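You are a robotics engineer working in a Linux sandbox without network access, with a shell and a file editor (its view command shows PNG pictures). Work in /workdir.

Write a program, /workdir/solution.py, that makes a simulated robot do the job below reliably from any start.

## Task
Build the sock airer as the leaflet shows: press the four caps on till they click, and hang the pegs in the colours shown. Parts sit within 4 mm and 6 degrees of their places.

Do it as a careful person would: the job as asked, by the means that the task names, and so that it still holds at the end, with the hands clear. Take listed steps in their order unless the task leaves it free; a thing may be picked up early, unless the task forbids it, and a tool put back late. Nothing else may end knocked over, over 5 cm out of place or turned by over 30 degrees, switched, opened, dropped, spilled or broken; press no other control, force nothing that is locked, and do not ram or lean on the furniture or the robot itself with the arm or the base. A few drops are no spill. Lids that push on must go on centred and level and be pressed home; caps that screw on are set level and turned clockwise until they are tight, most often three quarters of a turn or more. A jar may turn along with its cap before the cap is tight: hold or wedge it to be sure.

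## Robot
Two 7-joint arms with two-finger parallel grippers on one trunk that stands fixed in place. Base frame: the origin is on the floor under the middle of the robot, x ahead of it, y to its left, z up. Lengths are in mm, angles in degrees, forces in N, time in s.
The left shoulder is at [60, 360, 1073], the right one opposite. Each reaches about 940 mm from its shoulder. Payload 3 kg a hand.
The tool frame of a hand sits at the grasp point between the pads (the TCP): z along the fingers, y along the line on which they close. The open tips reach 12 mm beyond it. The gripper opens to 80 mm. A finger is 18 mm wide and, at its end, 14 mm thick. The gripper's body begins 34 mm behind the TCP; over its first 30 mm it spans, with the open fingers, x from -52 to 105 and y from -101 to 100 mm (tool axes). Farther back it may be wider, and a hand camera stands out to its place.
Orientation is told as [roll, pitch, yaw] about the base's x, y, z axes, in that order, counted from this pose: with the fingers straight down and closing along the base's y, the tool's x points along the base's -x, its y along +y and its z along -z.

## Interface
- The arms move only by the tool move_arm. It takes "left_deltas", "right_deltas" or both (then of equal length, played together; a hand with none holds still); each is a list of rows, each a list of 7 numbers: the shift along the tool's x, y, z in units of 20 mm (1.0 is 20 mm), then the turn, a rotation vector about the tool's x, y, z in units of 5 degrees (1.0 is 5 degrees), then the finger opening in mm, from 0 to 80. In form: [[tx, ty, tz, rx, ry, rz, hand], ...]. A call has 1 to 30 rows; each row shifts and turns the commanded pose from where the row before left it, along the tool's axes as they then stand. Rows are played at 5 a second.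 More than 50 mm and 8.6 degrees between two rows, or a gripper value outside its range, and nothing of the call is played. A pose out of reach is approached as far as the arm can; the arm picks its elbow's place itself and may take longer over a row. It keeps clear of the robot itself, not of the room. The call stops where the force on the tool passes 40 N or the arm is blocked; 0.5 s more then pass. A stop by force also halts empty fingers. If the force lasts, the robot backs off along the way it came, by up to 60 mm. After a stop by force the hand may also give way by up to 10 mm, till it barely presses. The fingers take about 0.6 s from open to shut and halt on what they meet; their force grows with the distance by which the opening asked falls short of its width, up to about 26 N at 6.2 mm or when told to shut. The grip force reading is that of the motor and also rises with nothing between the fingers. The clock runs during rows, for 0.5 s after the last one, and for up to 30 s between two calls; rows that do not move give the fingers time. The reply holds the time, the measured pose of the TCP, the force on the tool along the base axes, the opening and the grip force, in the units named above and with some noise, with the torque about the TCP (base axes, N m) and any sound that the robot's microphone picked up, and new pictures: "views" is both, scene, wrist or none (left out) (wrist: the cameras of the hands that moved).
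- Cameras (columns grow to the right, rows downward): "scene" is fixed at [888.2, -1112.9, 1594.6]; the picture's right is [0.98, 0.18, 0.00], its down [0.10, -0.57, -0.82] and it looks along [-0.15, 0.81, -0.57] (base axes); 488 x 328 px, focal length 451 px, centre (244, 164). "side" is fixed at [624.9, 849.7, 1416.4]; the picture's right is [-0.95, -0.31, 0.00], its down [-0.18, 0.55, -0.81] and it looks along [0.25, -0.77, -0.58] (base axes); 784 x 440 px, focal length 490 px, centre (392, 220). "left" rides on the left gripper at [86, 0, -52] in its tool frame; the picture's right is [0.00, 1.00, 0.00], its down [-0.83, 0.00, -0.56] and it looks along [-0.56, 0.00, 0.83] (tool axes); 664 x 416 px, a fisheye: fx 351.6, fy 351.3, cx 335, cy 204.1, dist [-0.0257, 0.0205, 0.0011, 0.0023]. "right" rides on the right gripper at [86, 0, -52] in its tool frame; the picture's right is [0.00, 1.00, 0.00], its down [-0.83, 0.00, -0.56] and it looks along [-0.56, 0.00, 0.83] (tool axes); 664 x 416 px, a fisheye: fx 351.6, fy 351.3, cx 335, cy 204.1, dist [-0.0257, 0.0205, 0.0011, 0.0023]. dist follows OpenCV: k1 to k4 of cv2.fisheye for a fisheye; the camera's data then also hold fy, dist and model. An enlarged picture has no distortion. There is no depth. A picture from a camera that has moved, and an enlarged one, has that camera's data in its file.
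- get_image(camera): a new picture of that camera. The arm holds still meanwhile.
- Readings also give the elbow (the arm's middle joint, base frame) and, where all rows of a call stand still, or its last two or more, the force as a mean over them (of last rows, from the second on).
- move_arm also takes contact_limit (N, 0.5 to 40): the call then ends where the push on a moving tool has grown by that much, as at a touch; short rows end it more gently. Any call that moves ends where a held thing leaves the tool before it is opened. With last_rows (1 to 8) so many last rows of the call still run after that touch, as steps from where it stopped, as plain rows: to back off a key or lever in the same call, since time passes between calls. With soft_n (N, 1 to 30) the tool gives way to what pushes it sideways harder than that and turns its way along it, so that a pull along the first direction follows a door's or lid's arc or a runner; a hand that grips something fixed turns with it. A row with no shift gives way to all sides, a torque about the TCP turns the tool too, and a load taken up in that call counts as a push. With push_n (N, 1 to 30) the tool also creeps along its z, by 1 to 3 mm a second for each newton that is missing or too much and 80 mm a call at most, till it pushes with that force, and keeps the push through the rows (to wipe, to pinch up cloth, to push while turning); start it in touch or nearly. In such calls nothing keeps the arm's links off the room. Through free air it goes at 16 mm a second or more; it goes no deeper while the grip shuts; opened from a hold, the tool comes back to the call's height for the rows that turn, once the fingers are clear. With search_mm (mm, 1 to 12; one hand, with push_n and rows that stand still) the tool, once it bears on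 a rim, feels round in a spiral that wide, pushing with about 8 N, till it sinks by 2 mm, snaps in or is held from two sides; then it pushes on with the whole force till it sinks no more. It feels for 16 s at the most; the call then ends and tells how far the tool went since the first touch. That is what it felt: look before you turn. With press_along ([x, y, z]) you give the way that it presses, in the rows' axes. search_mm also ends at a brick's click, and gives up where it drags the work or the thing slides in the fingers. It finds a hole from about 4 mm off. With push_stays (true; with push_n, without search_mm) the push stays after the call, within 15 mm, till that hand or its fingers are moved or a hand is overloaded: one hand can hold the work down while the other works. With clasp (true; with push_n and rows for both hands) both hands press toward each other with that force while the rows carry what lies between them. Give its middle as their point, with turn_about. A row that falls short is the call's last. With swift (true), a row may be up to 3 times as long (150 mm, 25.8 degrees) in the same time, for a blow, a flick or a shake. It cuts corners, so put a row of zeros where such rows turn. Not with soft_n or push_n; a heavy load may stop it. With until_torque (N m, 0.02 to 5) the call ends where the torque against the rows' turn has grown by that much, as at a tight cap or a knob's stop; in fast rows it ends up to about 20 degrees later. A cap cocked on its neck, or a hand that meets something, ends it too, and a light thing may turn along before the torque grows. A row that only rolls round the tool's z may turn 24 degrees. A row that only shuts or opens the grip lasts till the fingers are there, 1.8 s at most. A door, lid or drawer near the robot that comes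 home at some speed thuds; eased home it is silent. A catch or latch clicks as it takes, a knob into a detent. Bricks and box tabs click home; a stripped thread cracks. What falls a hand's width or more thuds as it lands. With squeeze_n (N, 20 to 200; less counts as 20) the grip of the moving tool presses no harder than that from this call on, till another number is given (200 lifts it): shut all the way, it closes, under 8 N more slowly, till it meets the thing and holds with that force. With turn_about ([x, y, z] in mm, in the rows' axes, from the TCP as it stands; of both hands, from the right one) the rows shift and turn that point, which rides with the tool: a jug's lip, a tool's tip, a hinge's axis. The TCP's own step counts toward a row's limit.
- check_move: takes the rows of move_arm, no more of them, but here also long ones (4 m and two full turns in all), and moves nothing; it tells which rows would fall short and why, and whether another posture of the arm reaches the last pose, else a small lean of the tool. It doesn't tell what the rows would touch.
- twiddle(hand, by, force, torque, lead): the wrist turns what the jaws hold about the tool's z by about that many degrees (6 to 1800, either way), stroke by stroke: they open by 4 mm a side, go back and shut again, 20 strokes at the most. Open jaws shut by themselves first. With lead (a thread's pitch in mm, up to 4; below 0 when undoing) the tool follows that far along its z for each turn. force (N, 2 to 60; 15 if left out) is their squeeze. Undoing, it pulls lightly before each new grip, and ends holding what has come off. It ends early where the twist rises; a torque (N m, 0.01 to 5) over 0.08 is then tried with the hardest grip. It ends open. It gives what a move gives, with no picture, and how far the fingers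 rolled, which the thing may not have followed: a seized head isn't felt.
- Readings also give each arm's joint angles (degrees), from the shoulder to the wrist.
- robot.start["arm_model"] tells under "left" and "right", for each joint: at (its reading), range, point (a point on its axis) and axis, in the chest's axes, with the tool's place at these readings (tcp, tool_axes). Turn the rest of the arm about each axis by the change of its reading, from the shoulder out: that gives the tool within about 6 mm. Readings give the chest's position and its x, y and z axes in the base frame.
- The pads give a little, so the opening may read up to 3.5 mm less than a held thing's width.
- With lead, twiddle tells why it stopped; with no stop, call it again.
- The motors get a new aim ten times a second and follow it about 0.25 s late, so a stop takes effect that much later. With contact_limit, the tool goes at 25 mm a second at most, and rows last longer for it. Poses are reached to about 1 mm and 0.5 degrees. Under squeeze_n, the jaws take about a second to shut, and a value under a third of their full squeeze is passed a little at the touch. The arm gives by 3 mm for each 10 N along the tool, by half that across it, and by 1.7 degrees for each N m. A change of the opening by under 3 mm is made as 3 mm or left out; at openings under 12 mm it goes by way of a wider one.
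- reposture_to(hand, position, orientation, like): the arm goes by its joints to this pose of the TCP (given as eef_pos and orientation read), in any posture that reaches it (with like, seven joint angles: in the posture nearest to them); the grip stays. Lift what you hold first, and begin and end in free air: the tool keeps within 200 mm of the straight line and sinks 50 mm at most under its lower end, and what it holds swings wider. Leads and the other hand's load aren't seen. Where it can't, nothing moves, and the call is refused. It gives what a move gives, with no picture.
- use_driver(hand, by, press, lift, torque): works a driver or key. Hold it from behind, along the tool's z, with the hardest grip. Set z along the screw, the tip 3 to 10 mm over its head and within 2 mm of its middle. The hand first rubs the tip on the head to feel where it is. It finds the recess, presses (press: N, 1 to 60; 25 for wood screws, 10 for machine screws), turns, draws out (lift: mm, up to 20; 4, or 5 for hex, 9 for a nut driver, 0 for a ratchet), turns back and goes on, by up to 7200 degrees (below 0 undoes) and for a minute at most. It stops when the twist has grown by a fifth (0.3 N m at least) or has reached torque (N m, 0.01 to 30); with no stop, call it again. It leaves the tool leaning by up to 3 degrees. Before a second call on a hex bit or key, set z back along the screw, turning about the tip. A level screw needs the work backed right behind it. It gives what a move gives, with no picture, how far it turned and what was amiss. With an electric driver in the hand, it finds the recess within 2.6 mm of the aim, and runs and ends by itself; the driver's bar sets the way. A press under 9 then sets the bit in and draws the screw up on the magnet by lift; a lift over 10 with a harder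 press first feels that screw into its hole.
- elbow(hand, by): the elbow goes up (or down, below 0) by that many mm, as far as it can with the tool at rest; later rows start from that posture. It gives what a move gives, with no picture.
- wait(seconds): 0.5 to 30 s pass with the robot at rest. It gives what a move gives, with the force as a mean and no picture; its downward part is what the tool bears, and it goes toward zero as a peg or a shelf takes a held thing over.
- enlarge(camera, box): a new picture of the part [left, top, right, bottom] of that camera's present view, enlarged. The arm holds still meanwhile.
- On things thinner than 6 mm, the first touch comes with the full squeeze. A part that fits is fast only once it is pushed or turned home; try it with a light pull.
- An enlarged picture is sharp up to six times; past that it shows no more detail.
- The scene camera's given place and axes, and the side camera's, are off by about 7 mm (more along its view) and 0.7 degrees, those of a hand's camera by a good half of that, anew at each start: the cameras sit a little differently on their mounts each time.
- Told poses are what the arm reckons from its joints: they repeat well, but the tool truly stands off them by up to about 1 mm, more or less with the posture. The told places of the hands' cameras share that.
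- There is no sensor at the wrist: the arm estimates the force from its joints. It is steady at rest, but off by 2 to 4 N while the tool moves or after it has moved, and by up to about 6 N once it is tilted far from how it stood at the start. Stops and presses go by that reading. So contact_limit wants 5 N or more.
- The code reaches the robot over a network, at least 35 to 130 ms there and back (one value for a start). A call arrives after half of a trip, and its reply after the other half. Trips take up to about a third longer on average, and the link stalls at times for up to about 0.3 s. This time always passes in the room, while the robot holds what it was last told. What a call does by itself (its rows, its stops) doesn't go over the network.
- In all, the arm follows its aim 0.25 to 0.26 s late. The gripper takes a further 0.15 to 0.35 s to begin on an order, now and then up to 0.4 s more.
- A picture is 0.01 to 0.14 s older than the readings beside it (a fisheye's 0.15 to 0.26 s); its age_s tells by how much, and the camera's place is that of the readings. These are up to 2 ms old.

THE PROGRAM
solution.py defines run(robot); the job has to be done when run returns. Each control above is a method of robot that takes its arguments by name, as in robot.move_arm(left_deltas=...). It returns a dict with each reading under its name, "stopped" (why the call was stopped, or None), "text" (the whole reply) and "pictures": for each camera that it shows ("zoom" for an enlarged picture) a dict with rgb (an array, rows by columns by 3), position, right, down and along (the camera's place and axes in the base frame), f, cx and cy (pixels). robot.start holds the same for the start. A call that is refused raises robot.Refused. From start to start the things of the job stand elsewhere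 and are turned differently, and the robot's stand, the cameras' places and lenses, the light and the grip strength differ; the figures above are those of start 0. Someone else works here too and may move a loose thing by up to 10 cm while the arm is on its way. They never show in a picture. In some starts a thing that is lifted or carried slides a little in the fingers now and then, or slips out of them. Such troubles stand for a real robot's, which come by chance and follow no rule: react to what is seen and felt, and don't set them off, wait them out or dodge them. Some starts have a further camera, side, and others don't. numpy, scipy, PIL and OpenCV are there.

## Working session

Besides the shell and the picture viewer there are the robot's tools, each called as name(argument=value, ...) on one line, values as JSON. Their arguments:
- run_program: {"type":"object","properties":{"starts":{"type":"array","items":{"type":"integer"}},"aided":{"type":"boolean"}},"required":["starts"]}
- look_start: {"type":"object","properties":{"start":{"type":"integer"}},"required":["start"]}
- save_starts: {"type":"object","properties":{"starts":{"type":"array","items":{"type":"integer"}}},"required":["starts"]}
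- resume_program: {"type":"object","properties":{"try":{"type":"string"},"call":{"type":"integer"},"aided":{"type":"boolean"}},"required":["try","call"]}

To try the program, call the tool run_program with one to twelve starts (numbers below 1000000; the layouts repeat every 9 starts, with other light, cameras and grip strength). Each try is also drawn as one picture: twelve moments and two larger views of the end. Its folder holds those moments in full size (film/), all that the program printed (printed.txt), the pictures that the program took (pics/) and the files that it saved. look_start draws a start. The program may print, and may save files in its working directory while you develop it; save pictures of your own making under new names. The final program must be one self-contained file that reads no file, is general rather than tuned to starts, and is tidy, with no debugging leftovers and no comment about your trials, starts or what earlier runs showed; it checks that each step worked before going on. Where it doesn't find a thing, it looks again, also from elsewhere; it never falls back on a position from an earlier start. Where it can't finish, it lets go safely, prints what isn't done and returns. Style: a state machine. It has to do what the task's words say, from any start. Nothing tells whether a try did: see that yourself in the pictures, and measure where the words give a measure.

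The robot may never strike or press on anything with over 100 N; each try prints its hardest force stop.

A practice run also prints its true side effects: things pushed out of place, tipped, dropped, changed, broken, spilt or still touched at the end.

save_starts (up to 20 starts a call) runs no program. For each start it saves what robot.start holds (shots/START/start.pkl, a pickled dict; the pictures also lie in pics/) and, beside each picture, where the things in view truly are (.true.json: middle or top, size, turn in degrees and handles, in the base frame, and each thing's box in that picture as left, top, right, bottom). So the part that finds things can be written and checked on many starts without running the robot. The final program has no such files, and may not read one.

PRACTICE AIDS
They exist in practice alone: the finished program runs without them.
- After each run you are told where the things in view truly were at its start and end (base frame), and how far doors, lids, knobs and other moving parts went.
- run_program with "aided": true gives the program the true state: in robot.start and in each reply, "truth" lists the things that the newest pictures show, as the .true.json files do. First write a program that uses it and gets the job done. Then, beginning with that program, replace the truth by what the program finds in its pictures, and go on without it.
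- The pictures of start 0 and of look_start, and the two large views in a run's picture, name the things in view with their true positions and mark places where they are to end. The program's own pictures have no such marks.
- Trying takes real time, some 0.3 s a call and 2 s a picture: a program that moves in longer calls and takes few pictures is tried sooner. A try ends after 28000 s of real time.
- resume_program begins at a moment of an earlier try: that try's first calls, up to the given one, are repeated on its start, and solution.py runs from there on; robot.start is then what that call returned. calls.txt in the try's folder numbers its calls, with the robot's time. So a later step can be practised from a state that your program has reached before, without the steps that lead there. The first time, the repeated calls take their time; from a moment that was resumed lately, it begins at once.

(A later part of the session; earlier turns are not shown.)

```bash
cd /workdir; cat src/f_finding.py src/g_scene.py
```

```text
# --------------------------------------------------------------------------
# Finding the parts on the table
# --------------------------------------------------------------------------

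CELL = 2.5
MAP_CORNER = np.array([470.0, -720.0])
MAP_SIZE = (264, 576)
MAP_CELLS = MAP_CORNER + CELL * np.moveaxis(np.indices(MAP_SIZE), 0, -1)
FLAT = (10, 10, 0.01, 0.01, 0.01, 6)       # the freedom of a part that lies on the table
FREE = (10, 10, 10, 8, 8, 8)
ACROSS = (5, 5, 1.5, 2, 2, 4)              # in a camera's axes
UPRIGHT = (10, 10, 0.01, 0.01, 0.01, 0.01)
LEANING = (10, 10, 0.01, 1, 1, 0.01)       # a peg has play in the block


def cells_of(points):
    """The map's row and column under each point."""
    cells = np.rint((np.asarray(points)[..., :2] - MAP_CORNER) / CELL).astype(int)
    return tuple(np.moveaxis(np.clip(cells, 0, np.subtract(MAP_SIZE, 1)), -1, 0))


class Sight:
    """A view's tones, and how far it sees before the hand or a known thing is in the way."""

    def __init__(self, view, blockers):
        self.view, self.tone = view, view.tone_image(0.7)
        self.pixels = np.dstack(np.meshgrid(*[np.arange(1, n, 3) for n in view.size]))
        self.rays = view.rays(self.pixels)
        self.range = self.range_to(view.hand + list(blockers))

    def range_to(self, boxes):
        hits = Boxes(boxes).first_hit(self.view.eye, self.rays.reshape(-1, 3), 1.5)
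        return hits.reshape(self.rays.shape[:2]).astype(np.float32)

    def at(self, image, pixels):
        """The nearest values in an image of any scale."""
        columns, rows = np.moveaxis(np.clip((pixels + 0.5) / self.view.size, 0, 0.9999), -1, 0)
        return image[(rows * image.shape[0]).astype(int), (columns * image.shape[1]).astype(int)]

    def sees(self, points, pixels):
        in_front = np.linalg.norm(points - self.view.eye, axis=-1) < self.at(self.range, pixels) + 2
        return in_front & self.view.frames(pixels, 1)

    def weight(self, points, pixels):
        """How much this view's word counts at these points."""
        offsets = self.view.eye - points
        return self.sees(points, pixels) * (400 * np.maximum(offsets[..., 2], 0) / np.sum(offsets ** 2, axis=-1)) ** 3


class TableMap:
    """The table as seen from straight above, put together from several views."""

    def __init__(self, views, blockers=()):
        self.views, self.blockers = views, list(blockers)
        self.sights = [Sight(view, blockers) for view in views]
        self.levels = {}
        self.seen = self.weight() > 1e-3
        self.bare = opened(self.seen & (self.colour("table", TABLE) > 0.3), 9)
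        if not self.bare.any():
            raise Trouble("the table is not in view")
        _, labels = cv2.connectedComponents(opened(self.bare | ~self.seen, 5))
        self.bare &= labels == np.bincount(labels[self.bare > 0]).argmax()
        self.table = cv2.fillConvexPoly(np.zeros(MAP_SIZE, np.uint8), cv2.convexHull(cv2.findNonZero(self.bare)), 1)

    def level(self, z):
        """For each view, the tones on this level and how much they count."""
        if z not in self.levels:
            points = np.dstack([MAP_CELLS, np.full(MAP_SIZE, z)])
            self.levels[z] = []
            for sight in self.sights:
                pixels = sight.view.pixels(points)
                tone, weight = sight.view.sample(pixels, sight.tone), sight.weight(points, pixels)
                self.levels[z].append((tone, weight.astype(np.float32)))
        return self.levels[z]

    def weight(self, z=TABLE):
        return sum(weight for _, weight in self.level(z))

    def colour(self, name, z):
        return sum(likeness(tone, name) * weight for tone, weight in self.level(z)) / (self.weight(z) + 1e-9)

    def guesses(self, kind, colour, resting, count):
        """The poses at which the part's footprint best covers its colour."""
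        corners = place(resting, SHAPES[kind].corners)
        standing = kind == "peg" and resting[2, 2] > 0.9
        level = TABLE + (corners[:, 2].max() - 8 if standing else min(corners[:, 2].max() * 0.6, 10))
        picture = self.colour(colour, round(level)).astype(np.float32)
        reach = int(np.linalg.norm(corners[:, :2], axis=1).max() / CELL) + 7
        is_round = kind in ("cap", "peg") and abs(resting[2, 2]) > 0.9
        yaws = [0] if is_round else np.arange(-90, 90, min(30, 180 / round(reach / 1.4)))
        scores = []
        for yaw in yaws:
            hull = cv2.convexHull(np.rint(16 * (corners @ turn(UP, yaw).T / CELL + reach)[:, 1::-1]).astype(np.int32))
            inside = cv2.fillConvexPoly(np.zeros((2 * reach + 1,) * 2, np.uint8), hull, 1, shift=4)
            away, depth = (cv2.distanceTransform(mask, cv2.DIST_L2, 3) for mask in (1 - inside, inside))
            core, fringe = depth > 1.2, (away > 1.5) & (away < 4.5)
            scores.append(cv2.filter2D(picture, -1, core / core.sum() - fringe / fringe.sum(), borderType=0))
        best, which = np.max(scores, axis=0) * self.table, np.argmax(scores, axis=0)
        peaks = np.argwhere((best == cv2.dilate(best, np.ones((9, 9), np.uint8))) & (best > 0.2))
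        peaks = sorted(map(tuple, peaks), key=lambda cell: -best[cell])[:count]
        ends = (0,) if is_round or kind in ("base", "rail", "bar") else (0, 180)
        return [flat_pose(*MAP_CELLS[cell], TABLE, yaws[which[cell]] + end) @ resting for cell in peaks for end in ends]

    def sight_weights(self, part):
        """How well each view shows the part."""
        return np.array([sight.weight(part.skin, sight.view.pixels(part.skin)).mean() for sight in self.sights])

    def examine(self, part, reach=7.0):
        """Fits the part in the views that show it well, and marks how sure it is, from 0 to 1."""
        weights = np.sqrt(self.sight_weights(part))
        chosen = [k for k in np.argsort(-weights)[:2] if weights[k] >= 0.4 * weights.max()]
        fits = [refit(part, self.views[k], reach, self.blockers) for k in chosen]
        marks = [(fit.support + coverage(self.views[k], visible_shape(part), fit.pose, part.colour, self.blockers)) / 2
                 for k, fit in zip(chosen, fits)]
        weights = weights[chosen] * [fit.seen for fit in fits] + 1e-9
        part.pose = fits[int(np.argmax(marks * weights))].pose
        return np.average(marks, weights=weights)

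    def find(self, kind, colour, count, resting):
        """Parts of this kind with their marks; false ones may be among them."""
        parts = [Part(kind, colour, guess) for guess in self.guesses(kind, colour, resting, count + 4)]
        return [(part, self.examine(part)) for part in parts]

    def cloud(self, colour, known):
        """The points in space that have this colour in every view that shows them, known parts aside."""
        cells, heights = MAP_CELLS[::2, ::2][self.table[::2, ::2] > 0], TABLE + np.arange(4, 240, 6)
        points = np.c_[np.repeat(cells, len(heights), axis=0), np.tile(heights, len(cells))]
        votes = np.zeros(len(points), int)
        inner = cv2.erode(self.table, np.ones((9, 9), np.uint8), borderValue=0)
        for sight in self.sights:
            pixels = sight.view.pixels(points)
            alike = cv2.dilate(opened(likeness(sight.tone, colour) > 0.3, 3), np.ones((3, 3), np.uint8))
            on_table = sight.view.on_level(sight.pixels, TABLE)
            telling = inner[cells_of(on_table)] & (sight.range_to(known) > 2e3)
            seen = sight.sees(points, pixels)
            keep = (sight.at(alike, pixels) > 0) | ~seen
            points, votes = points[keep], (votes + (seen & sight.at(telling, pixels)))[keep]
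        return points[votes >= 2]

    def free_guesses(self, kind, points):
        """Poses of a part along the line that runs through most of these points."""
        if len(points) < 5:
            return []
        shape, chance = SHAPES[kind], np.random.default_rng(0)
        points = chance.permutation(points)[:1500]
        starts, ends = chance.choice(points, (2, 600))
        ways, offsets = unit(ends - starts), points - ((starts + ends) / 2)[:, None]
        along = np.einsum("kna,ka->kn", offsets, ways)
        within = (np.sum(offsets ** 2, axis=2) - along ** 2 < (shape.width / 2 + 3) ** 2) & (np.abs(along) < shape.length / 2)
        inliers = points[within[np.argmax(within.sum(1) * np.any(ways, axis=1))]]
        if len(inliers) < 5:
            return []
        centre = inliers.mean(0)
        way = np.linalg.svd(inliers - centre, full_matrices=False)[2][0]
        along = (points - centre) @ way
        along = along[np.sum((points - centre) ** 2, axis=1) - along ** 2 < (shape.width / 2 + 3) ** 2]
        low, high = np.percentile(along[np.abs(along) < shape.length], (1, 99))
        middles = {round(at / 8) * 8 for at in (low + shape.length / 2, (low + high) / 2, high - shape.length / 2)}
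        lying = RESTING[kind][kind in ("cap", "peg")][:3, :3]
        level = turn(UP, heading(way)) @ turn(Y, angle_between(way, UP) - 90)
        spins = ([turn(X, roll) for roll in (0, -35, 35, 90)] if kind in ("rail", "bar") else
                 [turn(UP, end) @ turn(X, roll) for end in (0, 180) for roll in ((0, 45) if kind == "leg" else (0,))])
        return [pose_of(centre + middle * way, level @ spin @ lying) @ pose_of(-shape.centre)
                for middle in middles for spin in spins]

    def examine_in_space(self, part, slack):
        """Fits the part in its best views at once, which tells its height too, and marks it."""
        weights = self.sight_weights(part)
        views = [self.views[k] for k in np.argsort(-weights)[:4] if weights[k] > 0.05 * weights.max()]
        if len(views) < 2:
            return 0.0 if part.askew else self.examine(part)
        shape = visible_shape(part)
        part.pose = fit_shape([(view, shape) for view in views], part.colour, part.pose, slack, 10,
                              blockers=self.blockers).pose
        fits = [fit_shape([(view, shape)], part.colour, part.pose, (0.5, 0.5, 0.5, 0.2, 0.2, 0.2), 1.5,
                          blockers=self.blockers) for view in views]
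        marks = [fit.support + coverage(view, shape, part.pose, part.colour, self.blockers) for view, fit in zip(views, fits)]
        return np.average(marks, weights=[fit.seen + 1e-9 for fit in fits]) / 2

    def shadiest_spot(self, base, things):
        """The spot on the tray's floor where its even light is most broken, these things aside, and how much."""
        xs, ys = (np.arange(3 - half, half - 3, 2) for half in TRAY_HALF)
        points = place(base.pose, grid(xs, ys, (TRAY_FLOOR + CAP_HEIGHT / 2,))).reshape(len(xs), len(ys), 3)
        total = weights = 0
        for sight in self.sights:
            pixels = sight.view.pixels(points)
            tone = sight.view.sample(pixels, sight.tone)
            clear = (sight.at(sight.range_to(things + sight.view.hand), pixels) > 2e3) & sight.view.frames(pixels, 2)
            clear = cv2.erode((clear & (likeness(tone, "teal") > 0.5)).astype(np.float32), np.ones((3, 3)))
            light = np.exp(tone[..., 2] / 2)
            detail = blurred(light, clear, 1) - blurred(light, clear, 2.5)
            for axis in (1, 0):       # the rims cast straight shadows
                detail -= np.ma.median(np.ma.array(detail, mask=clear == 0), axis, keepdims=True).filled(0)
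            weight = clear * np.sqrt(sight.weight(points, pixels))
            total, weights = total + weight * np.log1p(blurred(np.abs(detail), clear, 2) / 0.0012), weights + weight
        shading = blurred(total / (weights + 1e-9), weights / (np.median(weights) + 1e-9), 2.5, 0.1)
        return points.reshape(-1, 3)[shading.argmax()], shading.max()

    def is_gone(self, part):
        """Whether the bare table shows where the part was."""
        bare, total = 0.0, 1e-3
        for sight in self.sights:
            pixels = sight.view.pixels(part.core)
            weights = sight.weight(part.core, pixels)
            bare, total = bare + weights @ likeness(sight.at(sight.tone, pixels), "table"), total + weights.sum()
        return bare / total > 0.45

    def ground(self):
        """How far each cell is from the table's edge or the leaflet, and boxes round the leaflet."""
        light = sum(tone[..., 2] * weight for tone, weight in self.level(TABLE)) > 0
        _, labels = cv2.connectedComponents(opened(self.table & self.seen & ~self.bare, 17))
        walls = []
        for label in np.flatnonzero(np.bincount(labels[light], minlength=1)[1:] * CELL ** 2 > 12000) + 1:
            cells = MAP_CELLS[labels == label]
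            for y in np.arange(cells[:, 1].min(), cells[:, 1].max(), 50):
                xs = cells[np.abs(cells[:, 1] - y - 25) <= 25, 0]
                walls.append(box((xs.min(), xs.max() + 100), (y, y + 50), (TABLE, TABLE + LEAFLET_HEIGHT)))
        to_walls = Boxes(walls).distance(np.dstack([MAP_CELLS, np.full(MAP_SIZE, TABLE + 50)]))
        return np.clip(to_walls, 0, CELL * cv2.distanceTransform(self.table, cv2.DIST_L2, 5)), walls


def opened(mask, size):
    return cv2.morphologyEx(mask.astype(np.uint8), cv2.MORPH_OPEN, np.ones((size, size), np.uint8))


def blurred(image, weights, width, doubt=1e-3):
    return cv2.GaussianBlur(image * weights, (0, 0), width) / (cv2.GaussianBlur(weights, (0, 0), width) + doubt)


def commonest_tone(view):
    """The tone that most of the table has in this view."""
    points = grid(np.arange(600, 960, 8), np.arange(-550, 550, 8), (TABLE,))
    pixels = view.pixels(points)
    found = tones(view.sample(pixels[view.frames(pixels) & ~Boxes(view.hand).hide(view.eye, points, 2)]))
    tone = np.median(found, axis=0)
    for _ in range(3):
        tone = np.median(found[np.linalg.norm(found[:, :2] - tone[:2], axis=1) < 0.15], axis=0)
    return tone


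def visible_shape(part):
    return PEG_ABOVE_BLOCK if part.in_block else part.shape


def refit(part, view, reach, blockers=()):
    """Fits a loose part in one view, near where it is thought to be."""
    sights = [(view, visible_shape(part))]
    if part.askew:
        return fit_shape(sights, part.colour, part.pose, ACROSS, reach, view.pose[:3, :3], blockers=blockers)
    if part.in_block:
        head = (PEG_NECK + PEG_LENGTH) / 2 * UP
        fit = fit_shape(sights, part.colour, part.pose, LEANING, reach, pivot=place(part.pose, head), blockers=blockers)
        return replace(fit, pose=shifted(part.pose, place(fit.pose, head) - place(part.pose, head)))
    slack = UPRIGHT if part.kind == "cap" and abs(part.pose[2, 2]) > 0.9 else FLAT
    lengthwise = turn(UP, heading(part.pose[:3, part.shape.axis]))
    return fit_shape(sights, part.colour, part.pose, slack, reach, lengthwise, blockers=blockers)


def refit_closely(part, view, blockers):
    """Fits a part before it is grasped, and tries the poses that are easily mistaken for its own."""
    as_known, poses = refit(part, view, 7, blockers), []
    if part.kind == "cap":
        foot = part.centre - CAP_HEIGHT / 2 * UP
        poses = [flat_pose(*foot, yaw) @ resting
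                 for resting, yaws in zip(RESTING["cap"], ([0], range(0, 360, 30), [0])) for yaw in yaws]
    elif part.kind != "peg" and as_known.firm[0] < 0.5:
        poses = [shifted(as_known.pose, by * as_known.pose[:3, part.shape.axis]) for by in range(-105, 110, 14)]

    def merit(fit):
        return fit.seen * (fit.support - 0.6)

    best = max([refit(replace(part, pose=pose), view, 5, blockers) for pose in poses], key=merit, default=as_known)
    return best if merit(best) > merit(as_known) + 4 and best.good(0.7) else as_known


def overlap(a, b):
    """The larger share of either part that lies in the other."""
    return max(np.mean(Boxes(p.boxes).distance(q.core) < 2.5) for p, q in ((a, b), (b, a)))


def block_round(pegs):
    """The peg block, as a box round the pegs that stand in it."""
    centre, size, yaw = cv2.minAreaRect(np.array([peg.pose[:2, 3] for peg in pegs], np.float32))
    half = np.r_[np.array(size) / 2 + BLOCK_MARGIN, BLOCK_HEIGHT / 2]
    return [(flat_pose(*centre, TABLE + BLOCK_HEIGHT / 2, yaw), half)]


# --------------------------------------------------------------------------
# Reading the leaflet
# --------------------------------------------------------------------------

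def plan_windows(view):
    """Windows round the teal patches on paper, the largest first: one is the plan from above."""
    tone = view.tone_image()
    paper = likeness(tone, "white") > 0.3
    _, _, stats, _ = cv2.connectedComponentsWithStats(opened(likeness(tone, "teal") > 0.5, 3))
    windows = []
    for left, top, width, height, area in sorted(stats[1:], key=lambda row: -row[4]):
        middle, half = np.array([left + width / 2, top + height / 2]), 0.85 * max(width, height) + 8
        low, high = np.maximum(middle - half, 0).astype(int), np.minimum(middle + half, view.size).astype(int)
        if area > 80 and paper[low[1]:high[1], low[0]:high[0]].mean() > 0.3:
            windows.append((*low, *high))
    return windows[:3]


def read_plan(view):
    """Each bar's peg colours from left to right, if this view shows the plan; else None."""
    tone = view.tone_image(1.5)
    inked = opened(tone[..., 2] < np.percentile(tone[..., 2], 85) - 0.35, 7)
    _, labels = cv2.connectedComponents(inked)
    label = labels[view.size[1] // 2, view.size[0] // 2]
    if not label:
        return None
    pixels = np.argwhere(labels == label)[::5, ::-1].astype(np.float32)
    rays = view.rays(pixels)
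    up_and_left = np.c_[np.arcsin(rays[:, 2]), np.arctan2(rays[:, 1], rays[:, 0])]
    signs = grid((1, -1), (1, -1))
    corners = pixels[np.argmax(up_and_left / up_and_left.std(0) @ signs.T, axis=0)]
    onto = cv2.getPerspectiveTransform((signs * (TRAY_HALF - 3)).astype(np.float32), corners)

    def colour_at(x, y):
        spots = cv2.perspectiveTransform(ring(4, 0, (x, y), 8)[None, :, :2], onto)[0]
        found = np.median(view.sample(spots, tone), axis=0)
        return max(COLOURS, key=lambda name: likeness(found, name))

    rows = {row: [colour_at(x, y) for y in PEG_HOLES] for row, x in ROWS.items()}
    has_caps = all(colour_at(x, y) == "teal" for x, y in signs * (SOCKET_X, SOCKET_Y))
    return rows if has_caps and set(rows["far"] + rows["near"]) <= set(PEG_COLOURS) else None


# --------------------------------------------------------------------------
# What is known about the table, and the leaflet's steps
# --------------------------------------------------------------------------

SURE, LIKELY = 0.7, 0.52     # the marks at which a part is taken at once, and at which it is taken at all
CAP_SHADING = 2.45


@dataclass(eq=False)
class Job:
    """One part to be fitted."""
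    name: str
    kind: str
    colour: str
    seat: np.ndarray     # where the part belongs, in the base's frame
    on: tuple = ()       # the jobs whose parts carry this one
    part: Part = None    # the part, once it is on
    clicked: bool = False
    done: bool = False
    given_up: bool = False


def leaflet_jobs(peg_colours):
    """The leaflet's steps in order; peg_colours gives each bar's colours from left to right."""
    level = TRAY_FLOOR + LEG_SHOULDER
    legs = {(row, side): Job(f"{row} {side} leg", "leg", "white", pose_of((x, y, TRAY_FLOOR)))
            for side, y in SIDES.items() for row, x in ROWS.items()}
    rails = {side: Job(f"{side} rail", "rail", "grey", pose_of((0, y, level + SLAT / 2)),
                       (legs["far", side], legs["near", side])) for side, y in SIDES.items()}
    bars = {row: Job(f"{row} bar", "bar", "wood", flat_pose(x, 0, level + 1.5 * SLAT, 90),
                     (rails["left"], rails["right"])) for row, x in ROWS.items()}
    caps = [Job(f"{row} {side} cap", "cap", "teal", pose_of((x, SIDES[side], level + 2 * SLAT)), (bars[row],))
            for row, x in ROWS.items() for side in ("left", "right")]
    pegs = [Job(f"{colour} peg {k + 1} of the {row} bar", "peg", colour,
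                pose_of((x, y, level + 2 * SLAT - PEG_NECK)), (bars[row],))
            for row, x in ROWS.items() for k, (y, colour) in enumerate(zip(PEG_HOLES, peg_colours[row]))]
    return [*legs.values(), *rails.values(), *bars.values(), *caps, *pegs]


class Scene:
    def __init__(self):
        self.base = None
        self.loose, self.jobs = [], []
        self.block, self.backdrop = [], []
        self.clue = None                      # where a missing part seems to be
        self.ground = np.zeros(MAP_SIZE)      # how far each cell is from the table's edge or the leaflet

    @property
    def next_job(self):
        return next((job for job in self.jobs if not (job.done or job.given_up)), None)

    @property
    def fitted(self):
        return [job.part for job in self.jobs if job.part]

    @property
    def airer(self):
        return [self.base] + self.fitted if self.base else []

    def boxes(self, *without):
        """All that stands on the table."""
        parts = [part for part in self.airer + self.loose if part not in without]
        return self.block + self.backdrop + [item for part in parts for item in part.boxes]

    def parts_for(self, job):
        return [part for part in self.loose if part.is_like(job)]

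    def job_for(self, part):
        return next(job for job in self.jobs if part.is_like(job) and not job.part)

    def pegs_round(self, part):
        """The pegs that may be in the hand's way to a fallen part: those on the bars, or those in the block."""
        if self.rides(part):
            return [peg for peg in self.fitted if peg.kind == "peg"]
        return [peg for peg in self.loose if peg.in_block and peg is not part]

    def unhang(self, peg):
        """Counts a hung peg among the fallen parts, so that it is laid aside."""
        job = next(job for job in self.jobs if job.part is peg)
        job.part, job.done, peg.askew = None, False, True
        self.loose.append(peg)

    def move_base(self, pose):
        change = pose @ inverse(self.base.pose)
        for part in self.airer + list(filter(self.rides, self.loose)):
            part.pose = change @ part.pose

    @contextmanager
    def airer_at(self, site):
        """Supposes for a moment that the airer stands there."""
        before = [(part, part.pose) for part in self.airer + self.loose]
        self.move_base(site)
        try:
            yield
        finally:
            for part, pose in before:
                part.pose = pose

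    def goal(self, job):
        """Where the job's part has to go, as its supports stand."""
        pose = self.base.pose @ job.seat
        if not job.on or not all(support.part for support in job.on):
            return pose
        if len(job.on) == 1:
            bar = job.on[0].part.pose
            level = flat_pose(*bar[:2, 3], self.goal(job.on[0])[2, 3], heading(bar[:3, 0]))
            return level @ inverse(job.on[0].seat) @ job.seat
        pins = np.array([self.pin(job, support.part) for support in job.on])
        return flat_pose(*pins.mean(0)[:2], pose[2, 3], heading(pins[0] - pins[1]))

    def pin(self, job, part):
        """Where the pin for a slat stands on this leg, or in this rail."""
        if part.kind == "leg":
            return place(part.pose, (LEG_LENGTH - 15) * UP)
        holes = place(part.pose, grid((SOCKET_X, -SOCKET_X), (0,), (SLAT / 2,)))
        return min(holes, key=lambda hole: np.linalg.norm(hole - place(self.base.pose, job.seat[:3, 3])))

    def find_base(self, views):
        table = TableMap(views, [item for part in self.fitted for item in part.boxes])
        found = table.find("base", "teal", 0, np.eye(4))
        if self.base:
            again = Part("base", "teal", self.base.pose)
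            found.append((again, table.examine(again)))
        base, mark = max(found, key=lambda item: item[1], default=(None, 0))
        if mark < 0.4:
            raise Trouble("the base is not to be seen")
        yaw, before = heading(base.pose[:3, 0]), heading(self.base.pose[:3, 0]) if self.fitted else 0
        base.pose = flat_pose(*base.pose[:3, 3], before + wrapped(yaw - before, 180))
        self.base = self.base or base
        self.move_base(base.pose)

    def take_stock(self, views):
        """Finds the base and the loose parts anew; gives the kinds of those that are missing."""
        self.find_base(views)
        table = TableMap(views, [item for part in self.airer for item in part.boxes])
        known, self.loose, self.clue = self.loose, [], None
        found = [item for (kind, colour), count in self.missing().items()
                 for item in table.find(kind, colour, count, RESTING[kind][0])]
        for part, mark in sorted(found, key=lambda item: -item[1]):
            if mark > SURE and self.missing()[part.kind, part.colour] and self.has_room_for(part):
                self.loose.append(part)
        self.locate_block()
        self.backdrop = []
        self.ground, self.backdrop = TableMap(views, widened(self.boxes(), 3)).ground()
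        self.loose = [part for part in self.loose if self.is_on_table(part)]
        for kind, colour in sorted(self.missing().elements(), key=lambda item: item[0] == "cap"):
            found += [item for resting in RESTING[kind][1:] for item in table.find(kind, colour, 0, resting)]
            self.seek(table, Part(kind, colour, np.eye(4), askew=True), [part for part, mark in found if mark > 0.45], known)
        self.locate_block()
        return list(self.missing().elements())

    def missing(self):
        wanted = Counter((job.kind, job.colour) for job in self.jobs if not (job.part or job.given_up))
        return wanted - Counter((part.kind, part.colour) for part in self.loose)

    def is_on_table(self, part):
        return self.ground[cells_of(part.centre)] > 0

    def has_room_for(self, part):
        return all(overlap(part, other) < (0.3 if part.askew or other.askew else 0.05) for other in self.loose + self.airer)

    def is_in_tray(self, part):
        return np.all(np.abs(place(inverse(self.base.pose), part.core)[:, :2]) < TRAY_HALF, axis=1).any()

    def rides(self, part):
        return part.askew and self.is_in_tray(part)

    def could_rest(self, part):
        if part.askew:
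            plausible = part.off_level > 5 or self.is_in_tray(part)
        else:
            plausible = part.in_block or Boxes(self.block).distance(part.centre) > 0
        return plausible and self.has_room_for(part) and self.is_on_table(part)

    def seek(self, table, wanted, doubtful, known):
        """Looks for a part that is not plainly in view: it may have fallen on something, or be hidden."""
        alike = [item for part in self.loose + self.airer for item in part.boxes
                 if part.colour == wanted.colour or {part.colour, wanted.colour} == {"white", "grey"}]
        points = table.cloud(wanted.colour, self.backdrop + widened(alike, 3))
        known = [part for part in known if part.is_like(wanted) and self.has_room_for(part) and not table.is_gone(part)]
        guesses = [replace(part) for part in doubtful + known if part.is_like(wanted)
                   and all(overlap(part, other) < 0.6 for other in self.loose)]
        poses = table.free_guesses(wanted.kind, points) + [part.pose for part in guesses if not part.askew]
        guesses += [replace(wanted, pose=pose) for pose in poses]
        marked = [(part, table.examine_in_space(part, FREE if part.askew else FLAT) - 0.05 * part.askew)
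                  for part in guesses]
        marked += self.in_tray(table, wanted, [part for part, mark in marked if mark > 0.3])
        marked = [(part, mark) for part, mark in marked if self.could_rest(part)]
        part, _ = max(marked + [(part, LIKELY) for part in known + [None]], key=lambda item: item[1])
        if part:
            self.loose.append(part)
        if part and part.askew:
            self.clue = part.centre
        elif not part and len(points) >= 5:
            self.clue = np.median(points, axis=0)

    def in_tray(self, table, wanted, guesses):
        """Marked poses of a part on the tray's floor. A cap has the tray's colour, and shows only by its shading."""
        floor = TABLE + TRAY_FLOOR
        if wanted.kind == "cap":
            rims, sockets = self.base.boxes[1:5], self.base.boxes[5:]
            spot, shading = table.shadiest_spot(self.base, widened(rims + self.boxes(self.base), 2) + widened(sockets, 8))
            return [(replace(wanted, pose=pose_of((*spot[:2], floor))), LIKELY + (shading - CAP_SHADING) / 10)]
        parts = [replace(wanted, pose=flat_pose(*part.centre[:2], floor, heading(-part.pose[:3, part.shape.axis]))
                         @ LAID_DOWN[part.kind][0]) for part in guesses if self.rides(part) and part.centre[2] < floor + 30]
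        return [(part, table.examine_in_space(part, FLAT)) for part in parts]

    def forget(self, part):
        self.loose = [other for other in self.loose if other is not part]

    def locate_block(self):
        pegs = [part for part in self.loose if part.in_block]
        feet = np.array([peg.pose[:3, 3] for peg in pegs])
        if pegs and Boxes(self.block).distance(feet).max() > 0:
            self.block = block_round(pegs)
```

```bash
cd /workdir; cat src/e_arm.py src/hh_hauling.py
```

```text
# --------------------------------------------------------------------------
# Driving an arm
# --------------------------------------------------------------------------

ROW_SHIFT, ROW_TURN, MOST_ROWS = 42.0, 8.0, 30
IN_HAND = (4, 0.4, 4, 0.7, 6, 0.7)      # the freedom of a held part, in the tool's axes
SLIDES = sorted(grid((0, -6, 6), (0, 6), (0, -8, 8, -18, 18)), key=np.linalg.norm)
FACING_CAMERA = turn(Y, -59)            # axes in the tool's frame whose z runs from the camera to the TCP


def between(start, end, share):
    change = Rotation.from_matrix(start[:3, :3].T @ end[:3, :3]).as_rotvec()
    return pose_of(start[:3, 3] + share * (end[:3, 3] - start[:3, 3]),
                   start[:3, :3] @ Rotation.from_rotvec(share * change).as_matrix())


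def paced(path, step, turning=ROW_TURN):
    """Cuts a path into rows of at most that step, which start and end gently."""
    spans = [max(shift / step, angle / turning, 1e-6) for shift, angle in map(apart, path, path[1:])]
    run = np.r_[0, np.cumsum(spans)]
    speeds = np.ones(max(1, int(np.ceil(run[-1]))))
    if step > 15:
        speeds = np.r_[0.5, speeds[1:], 0.6, 0.25]
    poses = []
    for at in np.cumsum(speeds) / speeds.sum() * run[-1]:
        k = min(np.searchsorted(run, at), len(spans)) - 1
        poses.append(between(path[k], path[k + 1], (at - run[k]) / spans[k]))
    return poses


def picture_pose(picture):
    axes = np.c_[picture["right"], picture["down"], picture["along"]]
    return pose_of(picture["position"], Rotation.from_matrix(axes).as_matrix())


def swung_to_tip(view, colour, pose, jaws):
    """Swings a held peg about the line of the jaws till its tip lies where its colour ends.

    Also tells whether the tip shows beside the head; None if it ought to, and does not.
    """
    head = place(pose, (PEG_NECK + PEG_LENGTH) / 2 * UP)
    tip = pose[:3, 3] + 2.5 * unit(np.cross(pose[:3, 2], jaws)) + np.outer(np.linspace(-4, 4, 9), jaws)
    swings = np.linspace(-30, 30, 241)
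    tips = np.array([head + (tip - head) @ turn(jaws, swing).T for swing in swings])
    beside = np.cross(head - view.eye, unit(tips[:, 4] - view.eye)) @ jaws
    coloured = likeness(view.sample(view.pixels(tips), view.tone_image(0.7)), colour).max(1)
    end = np.argmax(np.cumsum(np.where(beside > 0, coloured, 1) - PEG_FADE[colour]))
    if beside[end] < 13.5:
        return pose, False if beside[swings == 0] < 16 else None
    swing = swings[end] * min(1, abs(swings[end]) / 4)       # a slight swing is mostly blur
    return pose_of(head, turn(jaws, swing)) @ pose_of(-head) @ pose, True


class Arm:
    """One arm with its hand and the camera on it."""

    def __init__(self, robot, name):
        self.robot, self.name, self.side = robot, name, 1 if name == "left" else -1
        chest = pose_of(robot.start["chest position"], np.array(robot.start["chest axes"]).T)
        self.kinematics = Kinematics(robot.start["arm_model"][name], chest, -self.side)
        self.clicked = self.popped = False
        self.read(robot.start)
        self.asked = self.opening
        picture = robot.start["pictures"].get(name) or self.snap()
        self.mount = inverse(self.pose) @ picture_pose(picture)         # the camera, as told
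        self.mount_error, self.calibrated = np.eye(4), False
        self.table_tone = np.zeros(3)
        self.load, self.hold, self.span = None, None, 0.0               # a held part, its place and width in the hand

    @property
    def parking(self):
        return pose_of((430, self.side * 480, 1080), hand_axes(0))

    @property
    def parked(self):
        return apart(self.pose, self.parking)[0] < 30

    @property
    def held(self):
        return place(self.hold, self.load.shape.skin) if self.load else None

    def read(self, reply):
        name = self.name
        axes = Rotation.from_euler("xyz", reply[name + "_orientation"], degrees=True).as_matrix()
        self.pose = pose_of(reply[name + "_eef_pos"], axes @ FINGERS_DOWN)
        self.joints = np.array(reply[name + "_joint angles"], float)
        self.opening = reply[name + "_grip_width"]
        heard = str(reply.get("heard"))
        self.clicked |= "click" in heard or "snap" in heard
        self.popped |= "pop" in heard
        return reply

    def follow(self, path, step=ROW_SHIFT, rest=0, opening=None, turning=ROW_TURN, **options):
        """Plays a path from the present pose, then sets the fingers and rests; gives the last reply."""
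        poses = [self.pose] + paced([self.pose] + list(path), step, turning)
        rows = []
        for before, after in zip(poses, poses[1:]):
            change = inverse(before) @ after
            turning = Rotation.from_matrix(change[:3, :3]).as_rotvec(degrees=True)
            rows.append([*change[:3, 3] / 20, *turning / 5, self.still_row()[6]])
        self.asked = self.asked if opening is None else opening
        return self.play(rows + [self.still_row()] * rest, **options)

    def still_row(self):
        return [0.0] * 6 + [float(np.clip(self.asked, 0, 80))]

    def play(self, rows, **options):
        for chunk in np.array_split(np.array(rows), -(-len(rows) // MOST_ROWS)):
            reply = self.read(self.robot.move_arm(**{self.name + "_deltas": chunk.tolist()}, **options))
            if reply["stopped"]:
                break
        if self.load:
            self.load.pose = self.pose @ self.hold
        return reply

    def go(self, *path, step=ROW_SHIFT, rest=0, opening=None):
        """A move through free air, which has to arrive."""
        stopped = self.follow(path, step, rest, opening)["stopped"]
        self.check_load()
        shift, angle = apart(self.pose, path[-1])
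        if stopped or shift > 20 or angle > 5:
            raise Trouble(f"the {self.name} arm did not arrive: {stopped or 'out of reach'}")

    def swivel(self, postures):
        """Swings the elbow through these postures, with the tool staying where it is."""
        angles = Rotation.from_matrix(self.pose[:3, :3] @ FINGERS_DOWN).as_euler("xyz", degrees=True)
        here = dict(hand=self.name, position=self.pose[:3, 3].tolist(), orientation=angles.tolist())
        with suppress(self.robot.Refused):
            for posture in postures:
                self.read(self.robot.reposture_to(**here, like=posture.tolist()))

    def settle(self, pose, tolerance=0.5):
        for _ in range(3):
            shift, angle = apart(self.pose, pose)
            if shift < tolerance and angle < tolerance:
                break
            self.go(pose, step=10)

    def feel(self, pose, limit=8.0, step=5.0):
        """Moves slowly till there or till something pushes back; gives the reply."""
        reply = self.follow([pose], step, contact_limit=limit)
        self.check_load()
        return reply

    def thread(self, way, limit):
        """Feels along a winding way, on from its nearest pose; tells whether it got to the end."""
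        nearest = np.argmin([np.dot(apart(self.pose, pose), (1, 3)) for pose in way])
        self.follow(way[nearest:], step=5, turning=2, contact_limit=limit)
        return apart(self.pose, way[-1])[0] < 4

    def press(self, limits):
        """Presses straight down, harder each time, till something clicks."""
        for limit in limits:
            if not self.clicked:
                self.feel(raised(self.pose, -40), limit, step=1.5)

    def grip(self, opening, rest=1):
        self.asked = opening
        return self.play([self.still_row()] * rest)

    def holds(self, width):
        return width - 4.5 < self.opening < width + 1.5

    def still_holds(self):
        return self.opening > 0.4 * self.span

    def check_load(self):
        if self.load and not self.still_holds():
            raise Trouble(f"the {self.load.kind} has slipped from the {self.name} hand")

    def snap(self):
        return self.robot.get_image(camera=self.name)["pictures"][self.name]

    def view_of(self, picture):
        told = pose_of(place(self.pose, self.mount[:3, 3]), picture_pose(picture)[:3, :3])
        camera = self.pose @ self.mount_error @ inverse(self.pose) @ told
        return View(picture, camera, self.table_tone, placed_boxes(self.pose, hand_boxes(self.opening)))

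    def look(self):
        view = self.view_of(self.snap())
        self.check_load()
        return view

    def enlarge(self, corners):
        reply = self.robot.enlarge(camera=self.name, box=[int(v) for v in corners])
        return self.view_of(reply["pictures"]["zoom"])

    def calibrate(self):
        """Finds how the camera really sits, from pictures of the fingers at two openings."""
        sights = []
        for opening in (30, 80):
            self.grip(opening, rest=3)
            sights.append((View(self.snap(), self.mount, np.zeros(3)), finger_shape(self.opening)))
        frame, eye = self.mount[:3, :3], self.mount[:3, 3]
        fits = [fit_shape(sights, None, pose_of(frame @ guess), (2.5, 2.5, 4, 0.25, 0.25, 0.25), 3, frame, eye)
                for guess in grid((0, -3, 3), (0, -3, 3), (0, -5, 5))]
        best = max(fits, key=lambda fit: fit.support)
        self.calibrated = best.good(0.6)
        if self.calibrated:
            self.mount_error = inverse(best.pose)

    def fit_load(self, view, guess, blockers):
        load, axes, tcp = self.load, self.pose[:3, :3], self.pose[:3, 3]
        if load.kind != "peg":
            return fit_shape([(view, load.shape)], load.colour, guess, IN_HAND, 4, axes, tcp, blockers)
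        # A peg points away from the camera, so its edges tell little of its swing and its distance.
        swung, shows = swung_to_tip(view, load.colour, guess, axes[:, 1])
        if shows is None:
            return Fit(guess)
        slack = (4, 0.4, 0.05 if shows else 4, 0.7, 0.01, 0.7)
        fit = fit_shape([(view, load.shape)], load.colour, swung, slack, 4, axes @ FACING_CAMERA, tcp, blockers)
        return replace(fit, pose=swung_to_tip(view, load.colour, fit.pose, axes[:, 1])[0])

    def find_load(self, view, blockers):
        """Sees how the held part really sits between the fingers; small slides are the likelier."""
        load, found = self.load, []
        for dx, dz, swing in SLIDES:
            fit = self.fit_load(view, self.pose @ pose_of((dx, 0, dz), turn(Y, swing)) @ self.hold, blockers)
            shift, angle = apart(fit.pose @ inverse(self.hold), self.pose)
            found.append((fit.support * fit.good(0) - min(0.03 * shift + 0.015 * angle, 0.2), fit))
            if found[-1][0] > 0.8:
                break
        _, best = max(found, key=lambda item: item[0])
        if not best.good(0.45):
            load.askew = True
            raise Trouble(f"the {load.kind} sits badly in the {self.name} hand")
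        load.pose, self.hold = best.pose, inverse(self.pose) @ best.pose


# --------------------------------------------------------------------------
# Sliding the base along the table
# --------------------------------------------------------------------------

HOOK_GAP = 8.0           # between the fingers and the rim that they are to draw
SPANNER_BITE = 61.0      # how far the open fingers turn astride a bar before they bear on it
SWING_RADIUS = 80.0      # the airer is turned on a curve, which keeps its corners on the table


@dataclass
class Haul:
    """A way to slide the base: the tool in its frame, before and while it bears on it."""
    clear: np.ndarray
    bearing: np.ndarray
    opening: float = 80.0
    shuts: bool = False
    arm: Arm = None
    site: np.ndarray = None


def rim_hauls(way):
    """The open fingers draw the base by the inside of a rim."""
    side = 90 * round(heading(way) / 90)
    reach = np.abs(direction(side)[:2]) @ TRAY_HALF - 3 - HOOK_GAP - FINGER_HALF
    tools = [flat_pose(0, 0, 0, side) @ pose_of((reach, 0, TRAY_FLOOR + tip_reach(lean) + 0.5), axes)
             for lean in (0, 10, 20, 30) for axes in (hand_axes(0, lean), hand_axes(180, -lean))]
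    return [Haul(tool, shifted(tool, (HOOK_GAP + 2) * direction(side))) for tool in tools]


def rail_hauls(way):
    """The hand pushes the airer sideways by the rear rail, which it holds down so that nothing tips."""
    rail = (0, -np.sign(way[1]) * SOCKET_Y, TRAY_FLOOR + LEG_SHOULDER + SLAT / 2 + 9)
    tools = [pose_of(rail, hand_axes(yaw, lean)) for yaw in (0, 180) for lean in (0, 12, -12)]
    return [Haul(tool, tool, 44.0, shuts=True) for tool in tools]


def spanner_hauls(angle):
    """The open fingers turn the airer by a bar, as a spanner would."""
    bite, height = np.sign(angle) * SPANNER_BITE, TRAY_FLOOR + LEG_SHOULDER + 1.5 * SLAT + 3
    return [Haul(*(pose_of((x, 0, height), hand_axes(yaw + share * bite)) for share in (0.65, 1)))
            for x in ROWS.values() for yaw in (90, -90)]


def slid(start, end, share):
    """A pose on the arc from one place of the base to another."""
    change = inverse(start) @ end
    angle = heading(change[:3, 0])
    chord = change[:3, 3] * share * np.sinc(share * angle / 360) / np.sinc(angle / 360)
    return start @ pose_of(turn(UP, (share - 1) * angle / 2) @ chord, turn(UP, share * angle))


def swung(pose, angle, side):
    pivot = pose_of(side * SWING_RADIUS * Y)
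    return pose @ pivot @ flat_pose(0, 0, 0, angle) @ inverse(pivot)


class Hauler:
    """Plans the base's ways; a way is a list of the places where it stops."""

    def __init__(self, scene, arms):
        self.scene, self.arms = scene, arms

    def way_home(self):
        """To the site; an airer is swung square first, and then shifted sideways."""
        base = self.scene.base.pose
        yaw = heading(base[:3, 0])
        if not self.scene.fitted:
            return [SITE] if np.abs(base - SITE)[:2, 3].max() > 14 or abs(yaw) > 6 else []
        way = [swung(base, -yaw, np.sign(yaw))] if abs(yaw) > 8 else []
        return way + [SITE] * int(abs([base, *way][-1][1, 3] - SITE[1, 3]) > 25)

    def ways_aside(self):
        """The clear ways to other places for the airer, each with what it costs."""
        base = self.scene.base.pose
        if abs(heading(base[:3, 0])) > 8:
            return []
        shifts = [[shifted(SITE, y * Y)] for y in range(-350, 351, 70) if abs(SITE[1, 3] + y - base[1, 3]) > 45]
        swings = [way + [swung([base, *way][-1], 90 * side, side)] for way in [[]] + shifts for side in (1, -1)]
        return [(len(way) + np.dot(apart(way[-1], SITE), (1 / 300, 1 / 45)) + len(self.parts_in(way, 0)), way)
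                for way in shifts + swings if self.is_clear(way)]

    def sweep(self, way, margin=12):
        stops = [self.scene.base.pose, *way]
        return [(raised(slid(start, end, share), 20), np.r_[TRAY_HALF + margin, 20])
                for start, end in zip(stops, way) for share in np.linspace(0, 1, 7)]

    def parts_in(self, way, margin=12):
        """The loose parts that the base would run into, the long bars last."""
        sweep = Boxes(self.sweep(way, margin))
        parts = [part for part in self.scene.loose if sweep.distance(part.skin).min() < 0 and not self.scene.rides(part)]
        return sorted(parts, key=lambda part: part.kind == "bar")

    def is_clear(self, way):
        hx, hy = TRAY_HALF
        rims = spread(np.array([pose for pose, _ in self.sweep(way)]), along_loop(rounded(hx, hy, 11, 0), 20)[0])
        return Boxes(self.scene.block).distance(rims).min() > 12 and self.scene.ground[cells_of(rims)].min() > 0

    def can_go_and_return(self, way):
        stops = [self.scene.base.pose, *way]
        for start, end in [*zip(stops, way), *zip(way, stops)]:
            with self.scene.airer_at(start):
                if not self.haul(end):
                    return False
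        return True

    def haul(self, site):
        """The best way to take hold for the slide to the site, or None."""
        scene, base = self.scene, self.scene.base.pose
        change = inverse(base) @ site
        way, angle = change[:3, 3], heading(change[:3, 0])
        if not all(job.done for job in scene.jobs if job.kind == "bar"):
            hauls = rim_hauls(way) if abs(angle) < 45 or not scene.fitted else []
        elif abs(angle) > 8:
            hauls = spanner_hauls(angle)
        else:
            hauls, site = rail_hauls(way), pose_of(site[:3, 3], base[:3, :3])
        choices = []
        for arm, haul in itertools.product(self.arms, hauls):
            first, postures = rate(arm, [base @ haul.clear], haul.opening, Boxes(scene.boxes()), 60)
            last, _ = rate(arm, [site @ haul.clear], haul.opening, Boxes(scene.boxes(*scene.airer)), 60)
            mark = first[0] + last[0] - seconds_between(postures[0], arm.joints)
            for share in np.linspace(0, 1, 5):
                if mark > UNFIT / 2:
                    postures, margins = arm.kinematics.solve([slid(base, site, share) @ haul.bearing], postures, 12)
                    mark += UNFIT * (margins[0] < 0)
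            choices.append((mark, replace(haul, arm=arm, site=site)))
        mark, haul = max(choices, key=lambda choice: choice[0], default=(UNFIT, None))
        return haul if mark > UNFIT / 2 else None
```

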